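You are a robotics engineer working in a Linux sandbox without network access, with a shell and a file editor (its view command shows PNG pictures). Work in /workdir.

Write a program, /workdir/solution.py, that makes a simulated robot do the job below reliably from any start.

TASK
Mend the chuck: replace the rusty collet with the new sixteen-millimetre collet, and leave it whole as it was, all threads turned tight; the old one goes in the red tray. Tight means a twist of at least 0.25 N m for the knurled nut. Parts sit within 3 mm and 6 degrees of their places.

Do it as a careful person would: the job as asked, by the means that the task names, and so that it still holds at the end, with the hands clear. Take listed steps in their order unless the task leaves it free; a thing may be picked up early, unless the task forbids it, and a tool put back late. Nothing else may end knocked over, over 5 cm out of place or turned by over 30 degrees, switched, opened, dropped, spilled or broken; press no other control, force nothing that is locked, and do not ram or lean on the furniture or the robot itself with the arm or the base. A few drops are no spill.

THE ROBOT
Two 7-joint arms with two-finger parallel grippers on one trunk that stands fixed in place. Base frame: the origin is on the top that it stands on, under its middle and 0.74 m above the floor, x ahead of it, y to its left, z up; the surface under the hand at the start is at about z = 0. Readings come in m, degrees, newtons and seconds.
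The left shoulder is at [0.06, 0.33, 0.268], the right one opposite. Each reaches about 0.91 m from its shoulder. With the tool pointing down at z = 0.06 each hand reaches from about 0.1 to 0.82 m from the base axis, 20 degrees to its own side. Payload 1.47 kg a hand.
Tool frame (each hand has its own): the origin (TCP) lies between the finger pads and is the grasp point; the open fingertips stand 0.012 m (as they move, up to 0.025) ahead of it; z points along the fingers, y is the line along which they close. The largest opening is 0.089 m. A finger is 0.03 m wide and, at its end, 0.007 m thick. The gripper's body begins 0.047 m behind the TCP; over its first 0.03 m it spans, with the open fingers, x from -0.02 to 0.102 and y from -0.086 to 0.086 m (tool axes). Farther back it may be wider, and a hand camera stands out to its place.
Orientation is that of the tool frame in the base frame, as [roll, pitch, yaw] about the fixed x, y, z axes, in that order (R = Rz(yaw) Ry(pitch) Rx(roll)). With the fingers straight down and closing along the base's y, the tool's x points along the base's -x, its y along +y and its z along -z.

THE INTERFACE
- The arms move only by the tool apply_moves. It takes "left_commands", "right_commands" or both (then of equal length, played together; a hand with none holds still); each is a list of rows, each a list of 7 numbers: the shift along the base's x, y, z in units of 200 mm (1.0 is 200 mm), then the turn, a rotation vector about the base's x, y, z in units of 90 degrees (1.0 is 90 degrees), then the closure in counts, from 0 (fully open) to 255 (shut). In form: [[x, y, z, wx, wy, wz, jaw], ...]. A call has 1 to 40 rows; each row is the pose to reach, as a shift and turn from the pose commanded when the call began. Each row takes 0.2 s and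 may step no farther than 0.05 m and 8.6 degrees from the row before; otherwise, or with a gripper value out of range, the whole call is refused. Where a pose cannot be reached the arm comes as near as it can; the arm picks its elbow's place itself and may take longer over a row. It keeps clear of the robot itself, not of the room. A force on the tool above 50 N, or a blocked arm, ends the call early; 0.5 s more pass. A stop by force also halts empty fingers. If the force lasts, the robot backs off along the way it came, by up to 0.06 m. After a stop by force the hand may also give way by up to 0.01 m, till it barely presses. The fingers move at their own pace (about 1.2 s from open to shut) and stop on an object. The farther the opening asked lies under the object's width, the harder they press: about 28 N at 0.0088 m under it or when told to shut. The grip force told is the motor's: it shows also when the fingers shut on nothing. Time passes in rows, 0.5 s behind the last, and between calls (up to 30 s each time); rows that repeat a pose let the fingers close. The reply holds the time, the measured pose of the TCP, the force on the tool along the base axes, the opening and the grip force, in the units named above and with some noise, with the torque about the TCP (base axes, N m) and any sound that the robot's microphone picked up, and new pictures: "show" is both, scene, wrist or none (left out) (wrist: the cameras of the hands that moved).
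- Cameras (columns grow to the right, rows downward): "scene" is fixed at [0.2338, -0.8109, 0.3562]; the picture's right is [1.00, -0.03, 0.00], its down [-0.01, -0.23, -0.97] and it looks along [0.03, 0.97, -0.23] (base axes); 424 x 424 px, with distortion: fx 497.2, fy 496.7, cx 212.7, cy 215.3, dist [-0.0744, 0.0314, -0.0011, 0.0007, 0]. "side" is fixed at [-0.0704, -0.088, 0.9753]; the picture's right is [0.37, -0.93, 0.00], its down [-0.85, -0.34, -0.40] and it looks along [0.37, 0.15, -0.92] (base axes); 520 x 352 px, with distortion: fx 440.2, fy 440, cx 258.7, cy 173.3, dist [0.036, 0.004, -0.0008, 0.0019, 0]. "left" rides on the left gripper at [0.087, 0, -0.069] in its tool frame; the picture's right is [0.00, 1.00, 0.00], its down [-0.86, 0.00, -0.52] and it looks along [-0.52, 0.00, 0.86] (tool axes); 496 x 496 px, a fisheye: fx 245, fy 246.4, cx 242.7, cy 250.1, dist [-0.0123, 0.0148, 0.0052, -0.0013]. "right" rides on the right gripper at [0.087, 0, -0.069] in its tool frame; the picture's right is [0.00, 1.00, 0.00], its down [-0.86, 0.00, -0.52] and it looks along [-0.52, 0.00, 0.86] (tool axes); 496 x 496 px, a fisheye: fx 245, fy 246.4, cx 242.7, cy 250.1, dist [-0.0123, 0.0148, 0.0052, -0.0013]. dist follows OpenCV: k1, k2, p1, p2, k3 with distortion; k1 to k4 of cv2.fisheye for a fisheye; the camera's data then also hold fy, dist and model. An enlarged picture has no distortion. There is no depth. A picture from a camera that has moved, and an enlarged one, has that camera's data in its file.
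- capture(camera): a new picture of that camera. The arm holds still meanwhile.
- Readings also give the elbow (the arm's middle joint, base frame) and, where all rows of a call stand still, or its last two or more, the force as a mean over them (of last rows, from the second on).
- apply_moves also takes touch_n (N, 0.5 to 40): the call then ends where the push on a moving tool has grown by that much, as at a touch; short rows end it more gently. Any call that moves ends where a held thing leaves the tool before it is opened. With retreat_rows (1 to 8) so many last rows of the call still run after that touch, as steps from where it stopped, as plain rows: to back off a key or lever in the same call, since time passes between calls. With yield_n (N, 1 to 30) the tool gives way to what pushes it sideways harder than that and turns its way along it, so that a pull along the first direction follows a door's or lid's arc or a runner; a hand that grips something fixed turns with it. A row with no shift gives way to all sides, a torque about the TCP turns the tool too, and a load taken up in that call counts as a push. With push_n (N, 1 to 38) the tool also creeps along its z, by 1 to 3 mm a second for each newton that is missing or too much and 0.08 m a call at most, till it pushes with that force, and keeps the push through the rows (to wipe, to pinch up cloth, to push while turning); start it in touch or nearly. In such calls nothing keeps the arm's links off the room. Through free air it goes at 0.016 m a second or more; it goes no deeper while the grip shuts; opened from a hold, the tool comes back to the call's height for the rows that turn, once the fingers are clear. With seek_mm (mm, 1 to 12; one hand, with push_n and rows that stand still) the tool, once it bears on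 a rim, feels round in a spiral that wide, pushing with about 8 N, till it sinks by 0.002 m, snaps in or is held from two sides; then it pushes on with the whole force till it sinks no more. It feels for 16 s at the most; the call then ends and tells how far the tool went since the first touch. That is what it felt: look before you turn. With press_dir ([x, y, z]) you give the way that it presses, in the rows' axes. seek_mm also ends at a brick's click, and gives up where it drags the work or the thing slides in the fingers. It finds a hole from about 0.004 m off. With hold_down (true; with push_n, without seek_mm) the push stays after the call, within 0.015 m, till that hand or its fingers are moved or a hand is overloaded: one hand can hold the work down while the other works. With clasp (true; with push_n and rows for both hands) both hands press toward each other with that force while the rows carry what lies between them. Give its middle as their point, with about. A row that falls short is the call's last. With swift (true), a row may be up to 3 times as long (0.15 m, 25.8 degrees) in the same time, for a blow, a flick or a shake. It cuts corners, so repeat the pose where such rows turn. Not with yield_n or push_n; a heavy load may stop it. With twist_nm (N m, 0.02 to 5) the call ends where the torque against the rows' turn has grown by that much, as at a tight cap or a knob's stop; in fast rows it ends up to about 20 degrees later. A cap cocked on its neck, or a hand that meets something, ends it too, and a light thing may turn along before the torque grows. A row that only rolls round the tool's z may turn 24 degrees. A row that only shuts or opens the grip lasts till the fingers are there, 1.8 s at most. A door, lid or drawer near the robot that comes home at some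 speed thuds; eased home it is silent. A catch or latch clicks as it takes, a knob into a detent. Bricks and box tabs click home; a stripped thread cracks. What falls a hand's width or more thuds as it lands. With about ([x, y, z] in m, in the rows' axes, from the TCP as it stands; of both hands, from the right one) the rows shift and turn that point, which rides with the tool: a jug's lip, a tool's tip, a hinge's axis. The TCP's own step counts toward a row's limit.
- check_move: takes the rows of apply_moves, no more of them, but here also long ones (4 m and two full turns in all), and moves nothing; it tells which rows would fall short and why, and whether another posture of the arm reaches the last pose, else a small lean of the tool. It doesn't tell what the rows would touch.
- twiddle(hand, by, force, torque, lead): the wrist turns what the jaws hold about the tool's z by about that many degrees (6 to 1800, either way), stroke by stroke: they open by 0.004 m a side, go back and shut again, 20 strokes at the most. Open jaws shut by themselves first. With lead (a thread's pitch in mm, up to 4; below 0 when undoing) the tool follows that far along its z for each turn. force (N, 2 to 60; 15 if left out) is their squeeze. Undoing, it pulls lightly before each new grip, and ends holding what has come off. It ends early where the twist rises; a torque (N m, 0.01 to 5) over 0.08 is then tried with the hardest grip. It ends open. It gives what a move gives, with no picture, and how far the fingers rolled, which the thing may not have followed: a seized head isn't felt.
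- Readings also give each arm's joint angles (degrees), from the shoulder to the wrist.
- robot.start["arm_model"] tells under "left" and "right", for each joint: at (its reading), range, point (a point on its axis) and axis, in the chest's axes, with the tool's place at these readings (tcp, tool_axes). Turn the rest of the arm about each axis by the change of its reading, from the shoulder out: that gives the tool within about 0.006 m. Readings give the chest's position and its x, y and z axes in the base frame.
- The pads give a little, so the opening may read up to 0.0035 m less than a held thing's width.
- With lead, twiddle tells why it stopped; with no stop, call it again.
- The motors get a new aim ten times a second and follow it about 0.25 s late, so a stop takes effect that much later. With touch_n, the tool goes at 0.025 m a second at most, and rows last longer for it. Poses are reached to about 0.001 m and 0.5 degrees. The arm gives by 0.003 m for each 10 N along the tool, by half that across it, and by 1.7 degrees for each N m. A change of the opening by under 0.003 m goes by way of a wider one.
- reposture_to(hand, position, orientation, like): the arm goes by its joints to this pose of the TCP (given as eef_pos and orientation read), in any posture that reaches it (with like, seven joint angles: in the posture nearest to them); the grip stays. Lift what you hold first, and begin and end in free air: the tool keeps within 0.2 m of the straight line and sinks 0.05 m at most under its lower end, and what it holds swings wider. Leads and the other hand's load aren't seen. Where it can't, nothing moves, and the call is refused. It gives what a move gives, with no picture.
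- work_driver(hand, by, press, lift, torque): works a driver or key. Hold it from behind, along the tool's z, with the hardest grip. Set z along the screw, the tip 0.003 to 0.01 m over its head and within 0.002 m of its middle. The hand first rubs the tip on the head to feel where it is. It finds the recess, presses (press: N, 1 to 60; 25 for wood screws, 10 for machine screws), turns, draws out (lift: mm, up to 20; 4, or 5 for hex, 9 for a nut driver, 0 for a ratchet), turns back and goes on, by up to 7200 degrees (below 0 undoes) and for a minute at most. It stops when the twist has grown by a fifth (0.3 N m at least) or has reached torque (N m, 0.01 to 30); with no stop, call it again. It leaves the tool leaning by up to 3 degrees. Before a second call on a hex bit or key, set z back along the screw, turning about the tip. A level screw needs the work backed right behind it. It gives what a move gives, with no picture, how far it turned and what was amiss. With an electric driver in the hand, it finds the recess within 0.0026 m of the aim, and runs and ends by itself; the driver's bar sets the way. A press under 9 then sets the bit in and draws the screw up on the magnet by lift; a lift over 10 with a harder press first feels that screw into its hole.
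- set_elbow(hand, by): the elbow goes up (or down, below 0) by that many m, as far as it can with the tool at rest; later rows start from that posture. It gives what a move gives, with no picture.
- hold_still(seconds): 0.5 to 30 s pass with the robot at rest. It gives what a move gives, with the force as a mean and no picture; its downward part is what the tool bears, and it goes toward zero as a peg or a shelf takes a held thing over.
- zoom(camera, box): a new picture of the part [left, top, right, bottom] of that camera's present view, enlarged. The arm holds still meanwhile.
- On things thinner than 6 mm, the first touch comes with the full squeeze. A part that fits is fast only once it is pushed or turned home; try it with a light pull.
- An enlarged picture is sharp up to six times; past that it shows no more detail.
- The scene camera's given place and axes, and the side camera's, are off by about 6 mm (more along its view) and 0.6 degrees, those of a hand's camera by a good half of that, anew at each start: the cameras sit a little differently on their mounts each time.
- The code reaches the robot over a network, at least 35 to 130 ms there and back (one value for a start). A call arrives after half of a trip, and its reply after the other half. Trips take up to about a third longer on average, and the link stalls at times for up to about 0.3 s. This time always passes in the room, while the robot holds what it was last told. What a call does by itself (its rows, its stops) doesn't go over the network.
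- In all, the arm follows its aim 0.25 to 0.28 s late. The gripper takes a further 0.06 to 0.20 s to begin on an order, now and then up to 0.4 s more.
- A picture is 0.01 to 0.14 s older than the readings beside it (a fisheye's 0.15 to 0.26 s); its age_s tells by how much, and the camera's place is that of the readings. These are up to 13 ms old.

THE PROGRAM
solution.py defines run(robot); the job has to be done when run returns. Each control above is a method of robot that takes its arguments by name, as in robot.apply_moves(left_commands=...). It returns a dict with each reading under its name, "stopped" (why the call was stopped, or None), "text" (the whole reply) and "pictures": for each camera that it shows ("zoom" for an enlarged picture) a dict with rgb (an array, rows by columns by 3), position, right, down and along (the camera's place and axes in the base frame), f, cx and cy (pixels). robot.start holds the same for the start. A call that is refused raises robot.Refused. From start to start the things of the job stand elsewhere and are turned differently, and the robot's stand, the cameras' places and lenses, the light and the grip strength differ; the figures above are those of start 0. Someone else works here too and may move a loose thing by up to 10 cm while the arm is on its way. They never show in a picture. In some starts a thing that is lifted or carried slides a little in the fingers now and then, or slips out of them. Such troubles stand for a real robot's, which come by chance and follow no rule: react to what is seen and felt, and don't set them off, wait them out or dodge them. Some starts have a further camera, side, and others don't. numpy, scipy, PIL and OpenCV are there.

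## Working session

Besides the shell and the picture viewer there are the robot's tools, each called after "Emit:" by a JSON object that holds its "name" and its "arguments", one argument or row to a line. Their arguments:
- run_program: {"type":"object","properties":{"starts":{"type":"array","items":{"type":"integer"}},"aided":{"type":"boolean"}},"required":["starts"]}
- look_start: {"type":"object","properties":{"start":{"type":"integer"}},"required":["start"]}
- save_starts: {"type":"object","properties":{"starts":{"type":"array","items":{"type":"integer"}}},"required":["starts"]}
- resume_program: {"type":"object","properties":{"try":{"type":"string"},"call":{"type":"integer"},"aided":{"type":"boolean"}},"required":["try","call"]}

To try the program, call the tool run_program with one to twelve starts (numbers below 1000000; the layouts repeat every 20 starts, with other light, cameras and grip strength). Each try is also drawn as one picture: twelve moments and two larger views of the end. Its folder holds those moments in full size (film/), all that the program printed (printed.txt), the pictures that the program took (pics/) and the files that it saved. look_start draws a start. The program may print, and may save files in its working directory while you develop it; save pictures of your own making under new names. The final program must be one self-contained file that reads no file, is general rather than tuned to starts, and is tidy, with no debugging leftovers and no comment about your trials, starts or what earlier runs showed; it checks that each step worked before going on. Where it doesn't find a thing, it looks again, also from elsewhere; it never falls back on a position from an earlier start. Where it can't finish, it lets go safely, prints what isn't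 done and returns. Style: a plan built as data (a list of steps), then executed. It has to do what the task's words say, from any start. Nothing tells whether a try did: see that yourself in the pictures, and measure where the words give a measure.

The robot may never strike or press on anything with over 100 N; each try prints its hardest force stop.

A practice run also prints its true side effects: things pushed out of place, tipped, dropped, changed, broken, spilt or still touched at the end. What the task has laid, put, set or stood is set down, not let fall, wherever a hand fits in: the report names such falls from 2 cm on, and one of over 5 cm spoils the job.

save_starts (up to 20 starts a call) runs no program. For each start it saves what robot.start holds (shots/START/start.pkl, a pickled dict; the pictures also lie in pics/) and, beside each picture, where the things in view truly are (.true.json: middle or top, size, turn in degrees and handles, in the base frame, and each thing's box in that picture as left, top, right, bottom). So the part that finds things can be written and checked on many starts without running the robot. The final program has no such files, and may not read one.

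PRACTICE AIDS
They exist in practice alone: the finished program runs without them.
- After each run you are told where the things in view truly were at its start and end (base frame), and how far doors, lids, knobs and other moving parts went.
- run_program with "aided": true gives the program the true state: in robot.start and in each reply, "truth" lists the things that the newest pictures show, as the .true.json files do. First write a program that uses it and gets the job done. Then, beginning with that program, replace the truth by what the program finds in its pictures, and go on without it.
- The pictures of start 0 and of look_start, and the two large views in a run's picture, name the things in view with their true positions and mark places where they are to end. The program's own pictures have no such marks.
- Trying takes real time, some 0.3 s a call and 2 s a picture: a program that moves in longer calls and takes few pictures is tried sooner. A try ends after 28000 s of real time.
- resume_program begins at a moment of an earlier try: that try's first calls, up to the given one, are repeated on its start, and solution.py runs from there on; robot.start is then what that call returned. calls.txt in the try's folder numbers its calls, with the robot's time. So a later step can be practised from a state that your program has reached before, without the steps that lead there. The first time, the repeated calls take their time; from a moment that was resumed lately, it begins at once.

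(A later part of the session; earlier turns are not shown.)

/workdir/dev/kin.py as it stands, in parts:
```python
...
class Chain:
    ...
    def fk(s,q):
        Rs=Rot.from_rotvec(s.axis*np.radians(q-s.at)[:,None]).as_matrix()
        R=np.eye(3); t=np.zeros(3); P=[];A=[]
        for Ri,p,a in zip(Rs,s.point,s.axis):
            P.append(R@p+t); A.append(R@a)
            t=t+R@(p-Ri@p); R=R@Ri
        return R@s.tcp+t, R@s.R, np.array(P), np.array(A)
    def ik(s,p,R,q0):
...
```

View /workdir/view/a.png

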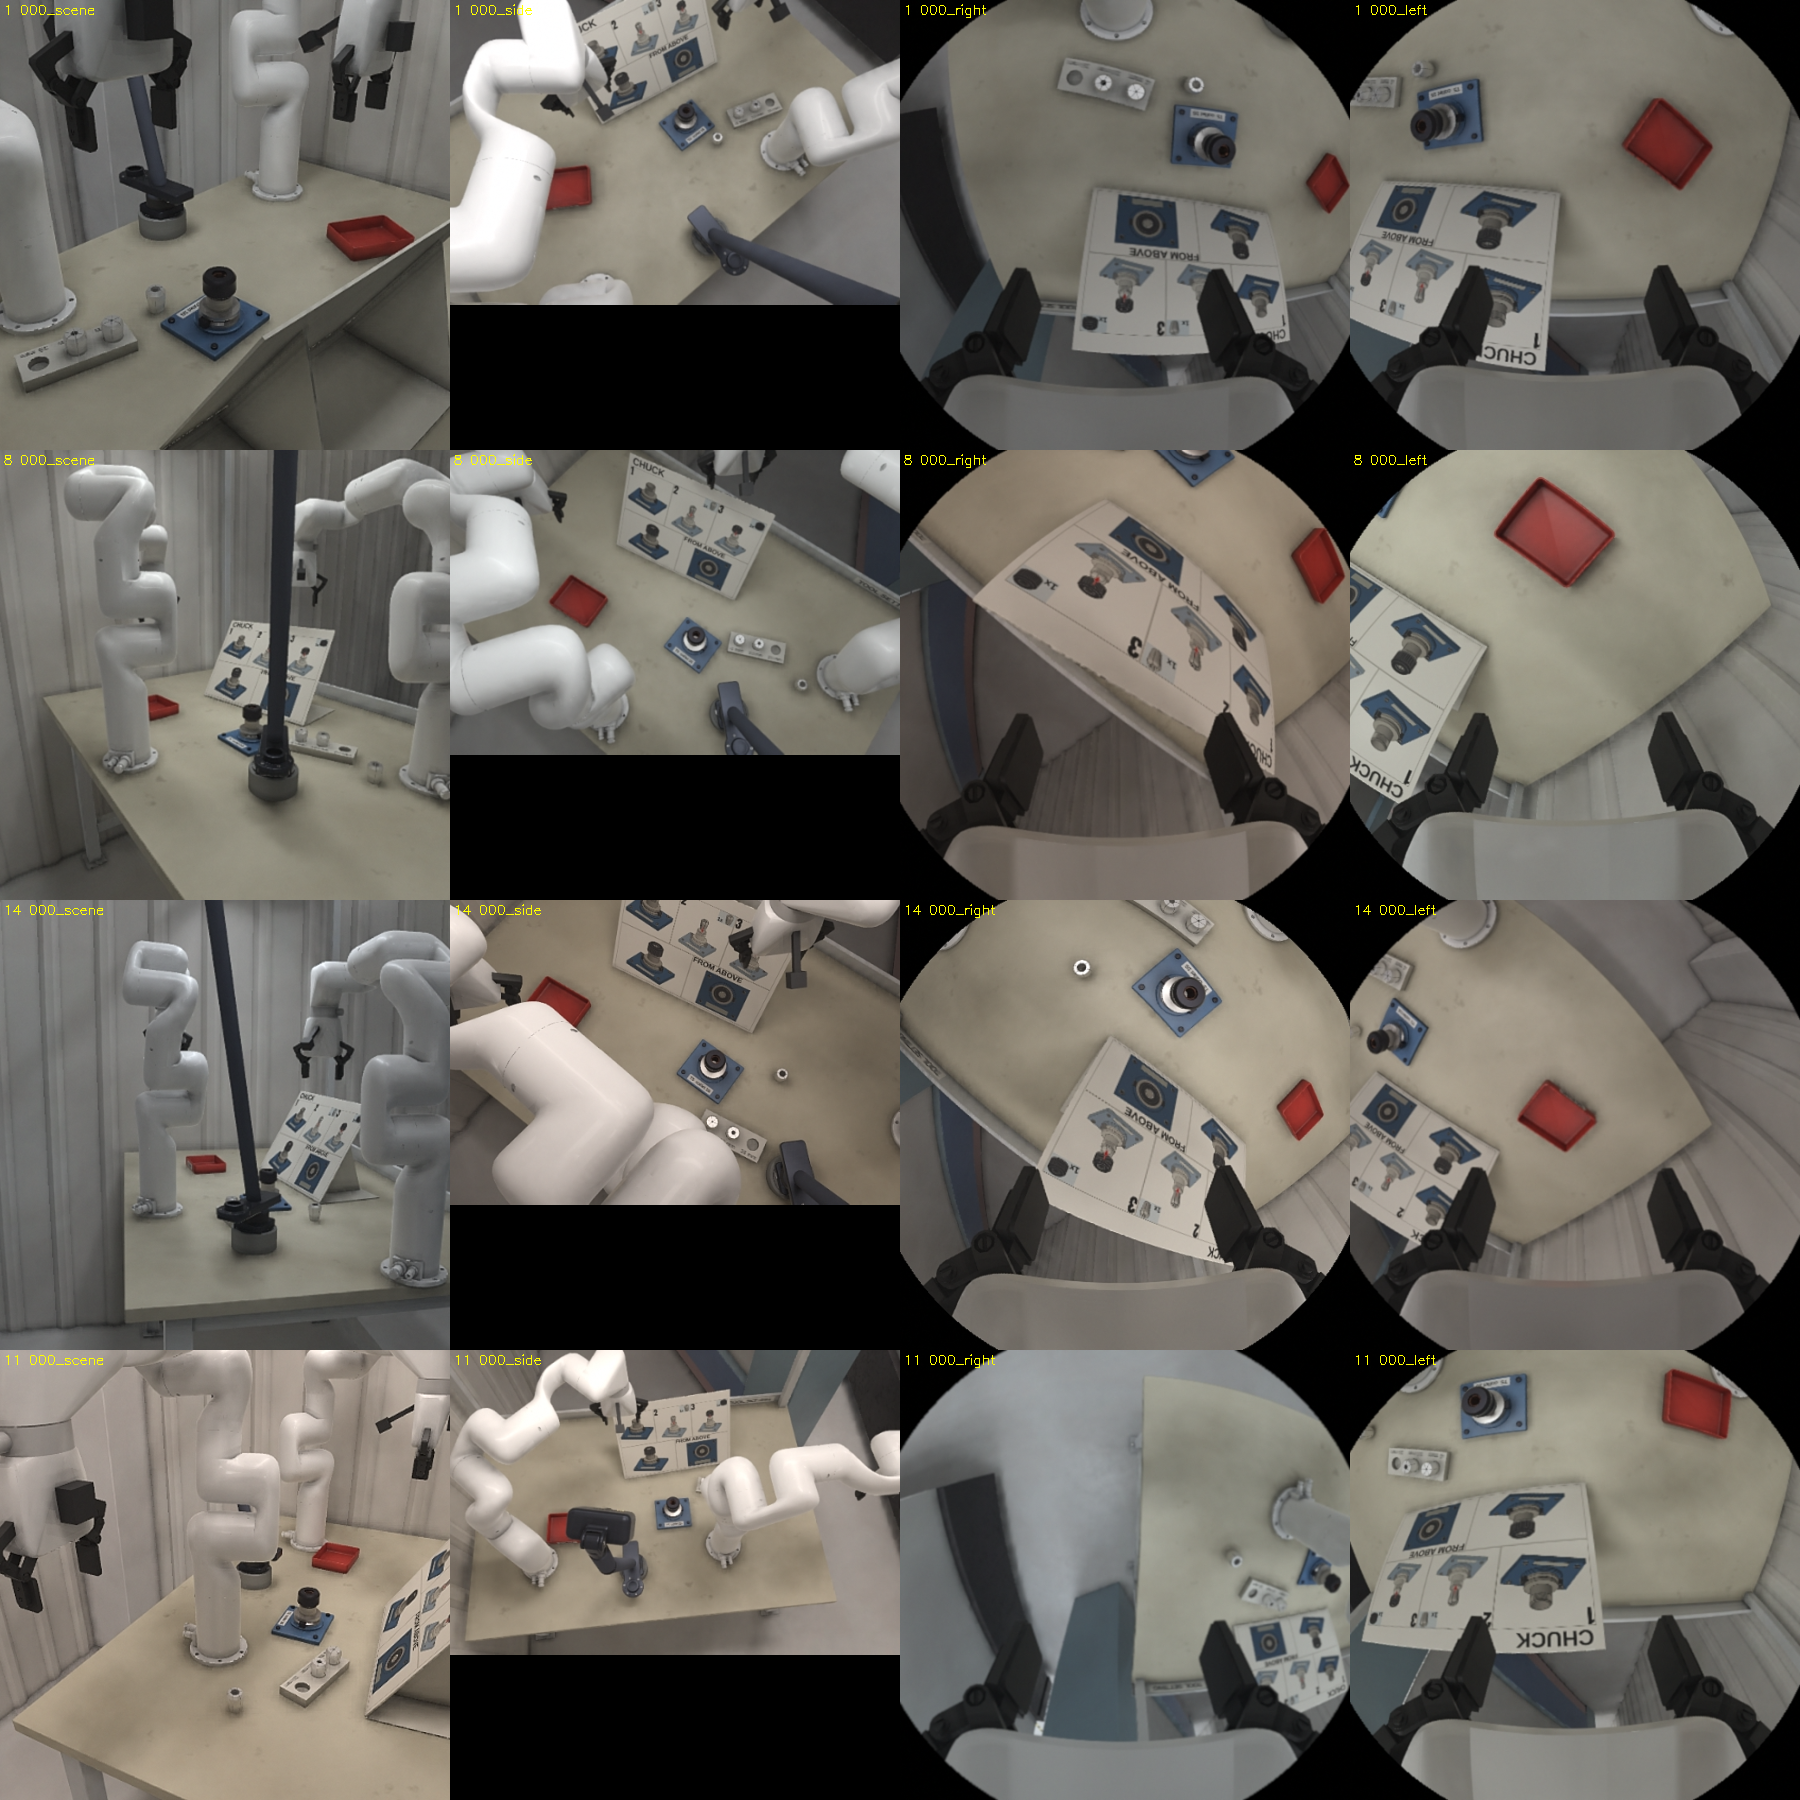

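```bash
cd /workdir && mkdir -p src && cat > dev/leaf.py <<'E'
import pickle,json,glob,numpy as np,cv2
def project(p,X):
    c=(X-p['position'])@np.array([p['right'],p['down'],p['along']]).T
    if p.get('model')=='fisheye':
        r=np.hypot(c[...,0],c[...,1])+1e-9; t=np.arctan2(r,c[...,2]); k=p['dist']
        s=t*(1+k[0]*t**2+k[1]*t**4+k[2]*t**6+k[3]*t**8)/r
        return np.stack([p['f']*c[...,0]*s+p['cx'],p['fy']*c[...,1]*s+p['cy']],-1)
    x=c[...,0]/c[...,2];y=c[...,1]/c[...,2]
    if 'dist' in p:
        k1,k2,p1,p2,k3=p['dist'];r2=x*x+y*y;s=1+k1*r2+k2*r2*r2+k3*r2**3
        x,y=x*s+2*p1*x*y+p2*(r2+2*x*x),y*s+p1*(r2+2*y*y)+2*p2*x*y
    return np.stack([p['f']*x+p['cx'],p.get('fy',p['f'])*y+p['cy']],-1)
def things(s):
    T={}
    for f in glob.glob(f'shots/{s}/pics/*.true.json'):
        for t in json.load(open(f))['things']: T[t['name']]=t
    return T
if __name__=='__main__':
    out=[]
    for s,cam in [(8,'side'),(8,'scene'),(11,'side'),(14,'right'),(11,'left'),(1,'right')]:
        st=pickle.load(open(f'shots/{s}/start.pkl','rb')); t=things(s)['collet leaflet']
        a=np.radians(t['yaw']); u=np.array([np.cos(a),np.sin(a),0]); v=np.array([-np.sin(a),np.cos(a),0])
        U,Z=np.meshgrid(np.arange(-0.25,0.25,0.001),np.arange(0.3,-0.03,-0.001))
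        X=np.array([*t['centre'][:2],0])+U[...,None]*u+(-0.0935+Z/np.tan(np.radians(62)))[...,None]*v+Z[...,None]*[0,0,1]
        px=project(st['pictures'][cam],X).astype('f4')
        im=cv2.remap(st['pictures'][cam]['rgb'],px[...,0],px[...,1],cv2.INTER_LINEAR)[...,::-1].copy()
        for x in range(0,500,50): cv2.line(im,(x,0),(x,6),(0,255,255))
        for y in range(0,330,50): cv2.line(im,(0,y),(6,y),(0,255,255))
        cv2.rectangle(im,(40,35),(460,300),(0,0,255))
        out.append(im)
    cv2.imwrite('view/a.png',np.vstack([np.hstack(out[:3]),np.hstack(out[3:])]))
E
python3 dev/leaf.py; python3 - <<'E'
import sys; sys.path.insert(0,'/workdir/dev')
import pickle,numpy as np
from kin import *
st=pickle.load(open('/workdir/shots/0/start.pkl','rb'))
c=Chain(st,'right')
def tool(h,l): return Rot.from_euler('xyz',[180,l,h],degrees=True).as_matrix()
for r,z,l,h in [(0.12,0.051,26,0),(0.12,0.051,32,0),(0.12,0.051,32,30),(0.154,0.051,20,0),(0.195,0.051,10,0),(0.223,0.095,0,0),(0.24,0.027,0,0),(0.25,0.45,0,0),(0.28,0.42,0,0),(0.5,0.1,0,0),(0.62,0.056,0,0),(0.62,0.33,0,0),(0.66,0.2,0,0),(0.5,0.1,30,0),(0.4,0.05,60,0),(0.4,0.05,-30,0),(0.4,0.05,45,90)]:
    q=c.ik(np.array([0.06+r,-0.33,z]),tool(h,l),[0,0,0,130,0,50,-h])
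    print(r,z,l,h,None if q is None else (np.round(q).tolist(),np.round(c.fk(q)[2][3]-[0.06,-0.33,0],2).tolist(),np.round(c.fk(q)[2][5]-[0.06,-0.33,0],2).tolist()))
E
```

```text
0.12 0.051 26 0 ([-0.0, -28.0, 0.0, 175.0, -0.0, 59.0, 0.0], [-0.09, 0.0, 0.55], [0.16, 0.0, 0.31])
0.12 0.051 32 0 ([-0.0, -20.0, 0.0, 170.0, -0.0, 61.0, 0.0], [-0.05, 0.0, 0.56], [0.19, 0.0, 0.3])
0.12 0.051 32 30 ([14.0, -22.0, 0.0, 172.0, -9.0, 61.0, -9.0], [-0.06, -0.01, 0.56], [0.17, 0.04, 0.3])
0.154 0.051 20 0 ([-0.0, -27.0, 0.0, 174.0, -0.0, 53.0, 0.0], [-0.09, 0.0, 0.55], [0.17, 0.0, 0.31])
0.195 0.051 10 0 ([-0.0, -28.0, 0.0, 174.0, -0.0, 43.0, 0.0], [-0.09, 0.0, 0.55], [0.16, 0.0, 0.31])
0.223 0.095 0 0 ([-0.0, -41.0, 0.0, 175.0, -0.0, 46.0, 0.0], [-0.15, 0.0, 0.52], [0.15, 0.0, 0.34])
0.24 0.027 0 0 ([-0.0, -17.0, 0.0, 175.0, -0.0, 22.0, 0.0], [-0.03, 0.0, 0.56], [0.16, 0.0, 0.27])
0.25 0.45 0 0 ([-0.0, -37.0, 0.0, 112.0, -0.0, 105.0, 0.0], [-0.14, 0.0, 0.53], [0.17, 0.0, 0.7])
0.28 0.42 0 0 ([-0.0, -35.0, 0.0, 116.0, -0.0, 99.0, 0.0], [-0.12, 0.0, 0.54], [0.2, 0.0, 0.67])
0.5 0.1 0 0 ([-0.0, 15.0, 0.0, 120.0, -0.0, 45.0, -0.0], [0.13, 0.0, 0.54], [0.42, 0.0, 0.35])
0.62 0.056 0 0 ([-0.0, 40.0, 0.0, 89.0, -0.0, 51.0, -0.0], [0.23, 0.0, 0.46], [0.54, 0.0, 0.3])
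0.62 0.33 0 0 ([-0.0, 33.0, 0.0, 54.0, -0.0, 93.0, -0.0], [0.21, 0.0, 0.48], [0.54, 0.0, 0.58])
0.66 0.2 0 0 ([-0.0, 41.0, 0.0, 63.0, -0.0, 76.0, -0.0], [0.23, 0.0, 0.45], [0.58, 0.0, 0.45])
0.5 0.1 30 0 ([-0.0, 39.0, 0.0, 83.0, -0.0, 89.0, -0.0], [0.22, 0.0, 0.46], [0.56, 0.0, 0.35])
0.4 0.05 60 0 ([-0.0, 53.0, 0.0, 78.0, -0.0, 109.0, -0.0], [0.27, 0.0, 0.4], [0.58, 0.0, 0.24])
0.4 0.05 -30 0 ([-0.0, 6.0, 0.0, 165.0, -0.0, -22.0, 0.0], [0.08, 0.0, 0.55], [0.21, 0.0, 0.23])
0.4 0.05 45 90 ([20.0, 19.0, 0.0, 131.0, -50.0, 60.0, -33.0], [0.14, 0.05, 0.53], [0.36, 0.13, 0.27])
```

View /workdir/view/a.png

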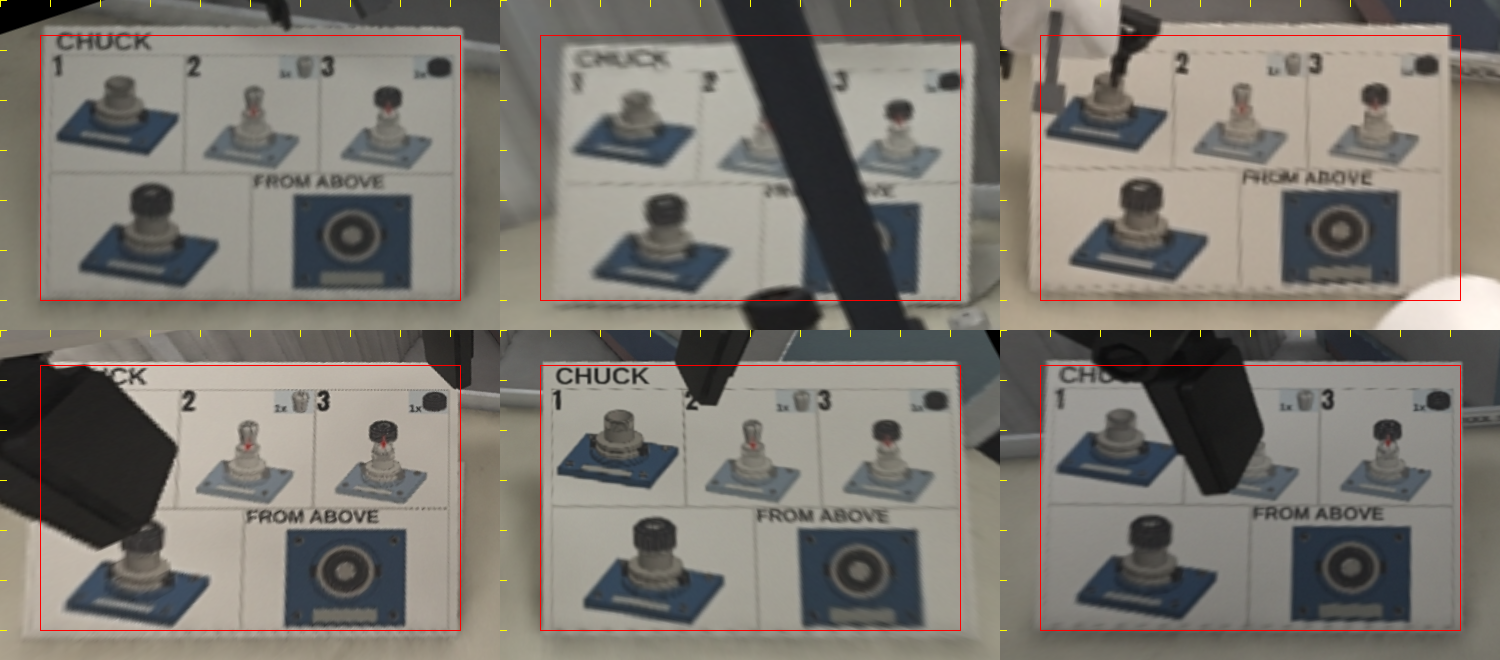

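```bash
cd /workdir && cat > src/a_head.py <<'E'
"""Replace the rusty collet of the chuck by the new 16 mm collet.

Lengths are in metres and angles in degrees, in the robot's base frame.
"""
from collections import namedtuple

import cv2
import numpy as np
from scipy import ndimage
from scipy.spatial.transform import Rotation

UP = np.array([0.0, 0.0, 1.0])


class Trouble(Exception):
    """A step did not go as expected."""


def unit(angle):
    """The level unit vector at this angle from the base's x."""
    return np.array([np.cos(np.radians(angle)), np.sin(np.radians(angle)), 0.0])


def bearing(vector):
    return np.degrees(np.arctan2(vector[1], vector[0]))


def wrap(angle):
    return (angle + 180) % 360 - 180


def level(point, z=0.0):
    """The point at height z over or under this one."""
    return np.array([point[0], point[1], z])


def apart(a, b):
    """The level distance between two points."""
    return np.hypot(a[0] - b[0], a[1] - b[1])

E
cat > src/b_arm.py <<'E'

# ---------------------------------------------------------------- the arms

WIDEST = 0.089
HAND_BALLS = np.array([          # x, y, z and radius in the tool frame
    [0.087, 0.0, -0.069, 0.024], [0.055, 0.0, -0.1, 0.02],
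    [0.0, 0.025, -0.1, 0.035], [0.0, -0.025, -0.1, 0.035],
    [0.0, 0.0, -0.15, 0.055], [0.0, 0.0, -0.21, 0.05], [0.0, 0.0, -0.27, 0.055]])
FINGER_BALLS = np.array([        # the same, with y counted from the pad
    [0.008, 0.004, 0.016, 0.008], [-0.008, 0.004, 0.016, 0.008],
    [0.0, 0.008, -0.008, 0.016], [0.0, 0.02, -0.045, 0.022]])


class Pose(namedtuple("Pose", "point heading lean")):
    """A pose of the tool: its camera stands out towards the heading and dips by the lean."""

    def axes(self):
        return Rotation.from_euler("xyz", [180, self.lean, self.heading], degrees=True).as_matrix()

    def at(self, z):
        return self._replace(point=level(self.point, z))

    def shifted(self, shift):
        return self._replace(point=self.point + shift)

    def balls(self, opening):
        """Centres and radii of balls that fill the hand."""
        finger = FINGER_BALLS + [0, opening / 2, 0, 0]
        balls = np.vstack([HAND_BALLS, finger, finger * [1, -1, 1, 1]])
        return self.point + balls[:, :3] @ self.axes().T, balls[:, 3]


class Link:
    """The robot with its newest reply."""

    def __init__(self, robot):
        self.robot = robot
        self.reply = robot.start

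    def call(self, control, **arguments):
        try:
            self.reply = getattr(self.robot, control)(**arguments)
        except self.robot.Refused as refusal:
            raise Trouble(f"{control} was refused: {refusal}")
        return self.reply


class Chain:
    """The joints of one arm."""

    def __init__(self, start, side):
        model = start["arm_model"][side]
        chest, origin = np.array(start["chest axes"]), np.array(start["chest position"])
        self.zero = np.array(model["at"])
        self.points = np.array(model["point"]) @ chest + origin
        self.axes = np.array(model["axis"]) @ chest
        self.tcp = np.array(model["tcp"]) @ chest + origin
        self.tool = (np.array(model["tool_axes"]) @ chest).T

    def forward(self, angles):
        """The tool's place and axes, and a point on and the axis of each joint."""
        turns = Rotation.from_rotvec(self.axes * (angles - self.zero)[:, None], degrees=True)
        whole, shift, points, axes = np.eye(3), np.zeros(3), [], []
        for turn, point, axis in zip(turns.as_matrix(), self.points, self.axes):
            points.append(whole @ point + shift)
            axes.append(whole @ axis)
            shift = shift + whole @ (point - turn @ point)
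            whole = whole @ turn
        return whole @ self.tcp + shift, whole @ self.tool, np.array(points), np.array(axes)

    def inverse(self, pose, guess):
        """Joint angles for the pose with the third joint as in the guess, or None."""
        angles, free, goal = np.array(guess, float), [0, 1, 3, 4, 5, 6], pose.axes()
        for _ in range(25):
            tcp, tool, points, axes = self.forward(angles)
            error = np.r_[pose.point - tcp, 0.3 * Rotation.from_matrix(goal @ tool.T).as_rotvec()]
            if np.abs(error).max() < 5e-4:
                return angles
            slope = np.vstack([np.cross(axes, tcp - points).T, 0.3 * axes.T])[:, free]
            step = np.degrees(np.linalg.solve(slope.T @ slope + 1e-4 * np.eye(6), slope.T @ error))
            angles[free] += step * min(1, 25 / np.abs(step).max())
        return None


class Arm:
    """One arm with its gripper and camera. It always works with the elbow over its column."""

    def __init__(self, link, side):
        self.link, self.side = link, side
        self.sign = 1 if side == "right" else -1
        self.chain = Chain(link.reply, side)
        self.base = level(self.chain.points[0])
        self.opening = WIDEST
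        self.camera_shift = None     # the camera's mounting error, in the tool frame
        self.white = None            # the table's colour in this camera

    def read(self, name):
        return np.array(self.link.reply[f"{self.side}_{name}"], float)

    def axes(self):
        return Rotation.from_euler("xyz", self.read("orientation"), degrees=True).as_matrix()

    def pose(self):
        x, y, z = self.axes().T
        return Pose(self.read("eef_pos"), bearing([-y[1], y[0]]), np.degrees(np.arctan2(-x[2], -z[2])))

    def gap(self):
        return float(self.read("finger_gap"))

    def outward(self, point):
        """The direction from the arm's column to the point."""
        return bearing(point - self.base)

    def posture(self, pose):
        """The joint angles that reach the pose with ease, or None."""
        outward = self.outward(pose.point)
        wrist = -self.sign * wrap(pose.heading - outward)
        angles = self.chain.inverse(pose, [self.sign * outward, 0, 0, 130, 0, 50, wrist])
        if angles is None or not (-42 < angles[1] < 100 and 40 < angles[3] < 174):
            return None
        return angles if abs(angles[4]) < 120 and angles[5] > -80 and abs(angles[6]) < 142 else None

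    def between(self, start, end, stride):
        """Poses from start to end, swinging round the column."""
        def polar(pose):
            outward = self.outward(pose.point)
            return np.array([apart(pose.point, self.base), outward, pose.point[2],
                             wrap(pose.heading - outward), pose.lean])

        a, b = polar(start), polar(end)
        reach, swing, rise, roll, lean = b - a
        length = np.linalg.norm([reach, np.radians(swing) * max(a[0], b[0]), rise])
        count = int(np.ceil(max(length / stride, np.hypot(swing + roll, lean) / 7.5, 1e-6)))
        return [Pose(self.base + r * unit(outward) + z * UP, outward + heading, lean)
                for r, outward, z, heading, lean in np.linspace(a, b, count + 1)[1:]]

    def play(self, rows, **options):
        """Play rows of shift and rotation vector; tells why they were stopped, if so."""
        closure = 255 * (1 - self.opening / WIDEST)
        rows = [[float(v) for v in (*np.divide(shift, 0.2), *np.divide(turn, 90), closure)]
                for shift, turn in rows]
        return self.link.call("apply_moves", **{f"{self.side}_commands": rows}, **options)["stopped"]

    def follow(self, poses, **options):
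        for first in range(0, len(poses), 20):
            here, axes = self.read("eef_pos"), self.axes()
            rows = [(pose.point - here, Rotation.from_matrix(pose.axes() @ axes.T).as_rotvec(degrees=True))
                    for pose in poses[first:first + 20]]
            stopped = self.play(rows + rows[-1:], **options)
            if stopped:
                return stopped
        return None

    def move(self, *stations, stride=0.04):
        """Go through the stations in free air."""
        starts = (self.pose(),) + stations
        stopped = self.follow([pose for a, b in zip(starts, stations) for pose in self.between(a, b, stride)])
        if stopped:
            raise Trouble(f"the {self.side} arm was stopped: {stopped}")
        if np.linalg.norm(self.read("eef_pos") - stations[-1].point) > 0.012:
            raise Trouble(f"the {self.side} arm fell short")

    def settle(self, pose):
        """Reach a pose near by as exactly as the arm can."""
        for _ in range(3):
            if np.linalg.norm(self.read("eef_pos") - pose.point) < 0.0005:
                return
            self.move(pose, stride=0.015)

    def feel(self, rise, force):
        """Go straight up or down until something resists; tells whether something did."""
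        count = int(np.ceil(abs(rise) / 0.004))
        return bool(self.play([(UP * z, np.zeros(3)) for z in np.linspace(0, rise, count + 1)[1:]], touch_n=force))

    def roll(self, angle, rise=0.0, stride=22.5, **options):
        """Turn about the upright; tells whether the twist stopped it."""
        shares = np.linspace(0, 1, int(np.ceil(abs(angle) / stride)) + 1)[1:]
        return bool(self.play([(UP * rise * share, UP * angle * share) for share in shares], **options))

    def set_fingers(self, opening):
        self.opening = opening
        self.play([(np.zeros(3), np.zeros(3))])
        return self.gap()

    def reposture(self, pose):
        """Swing by the joints to the easy posture for a pose high over the table."""
        self.link.call("reposture_to", hand=self.side, position=pose.point.tolist(),
                       orientation=[180.0, float(pose.lean), float(wrap(pose.heading))],
                       like=self.posture(pose).tolist())
        if self.link.reply["stopped"]:
            raise Trouble(f"the {self.side} arm was stopped: {self.link.reply['stopped']}")

E
cat > src/x_survey.py <<'E'
import pickle
LOG=[]
def snap(arm,tag,point=None,size=0.09):
    r=arm.link.call('capture',camera=arm.side) if point is None else None
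    if point is not None:
        p=arm.last; c=np.array([p['right'],p['down'],p['along']])@(np.array(point)-p['position'])
        t=np.arctan2(np.hypot(c[0],c[1]),c[2]); px=245*t*c[:2]/np.hypot(c[0],c[1])+[p['cx'],p['cy']]
        h=max(42,245*size/2/np.linalg.norm(c)); px=np.clip(px,h,495-h)
        r=arm.link.call('zoom',camera=arm.side,box=[int(px[0]-h),int(px[1]-h),int(px[0]+h),int(px[1]+h)])
    pic=r['pictures'][arm.side if point is None else 'zoom']
    if point is None: arm.last=pic
    LOG.append(dict(tag=tag,side=arm.side,pic=pic,truth=r.get('truth'),pos=arm.read('eef_pos'),axes=arm.axes()))
    pickle.dump(LOG,open('log.pkl','wb'))
    return r
def tr(r,name):
    for t in r['truth']:
        if t['name']==name: return t
def run(robot):
    link=Link(robot); L=Arm(link,'left'); R=Arm(link,'right'); T={}
    for a in (L,R):
        rise=0.38-a.read('eef_pos')[2]
        if rise>0: a.play([(UP*rise*k/4,np.zeros(3)) for k in (1,2,3,4)])
    for a,az in ((L,-15),(R,30)):
        a.reposture(Pose(a.base+0.33*unit(az)+0.42*UP,az,0))
        print(a.side,link.reply['time'],a.read('joint angles'),a.read('elbow'))
    for a in (L,R):
        r=snap(a,'survey')
        for t in r['truth']: T[t['name']]=t
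    for n in ('sixteen-millimetre collet','ten-millimetre collet','four-millimetre collet','knurled nut'):
        if n in T: snap(R,'far '+n,T[n]['centre'],0.1)
        else: print('unseen',n)
    snap(L,'far knurled nut',T['knurled nut']['centre'],0.1)
    c=np.array(T['knurled nut']['centre']); az=R.outward(c)
    a=R if R.posture(Pose(level(c,0.147),az,0)) is not None else None
    if a is None: print('right cannot hover'); return
    for h in (90,-10,-110):
        p=Pose(level(c,0.147),az+h,0)
        if h==90: a.move(a.pose().at(0.36),p.at(0.3),p)
        else: a.move(p)
        e0=a.read('eef_pos')-p.point
        a.settle(p)
        print('hover',link.reply['time'],np.round(e0*1e3,1),np.round((a.read('eef_pos')-p.point)*1e3,1),a.read('orientation'),a.read('joint angles'))
        snap(a,'hover'); snap(a,'hover nut',level(c,0.085),0.09)
E
cat src/a_head.py src/b_arm.py src/x_survey.py > solution.py; python3 -c "import solution"
```

```text
(no output)
```

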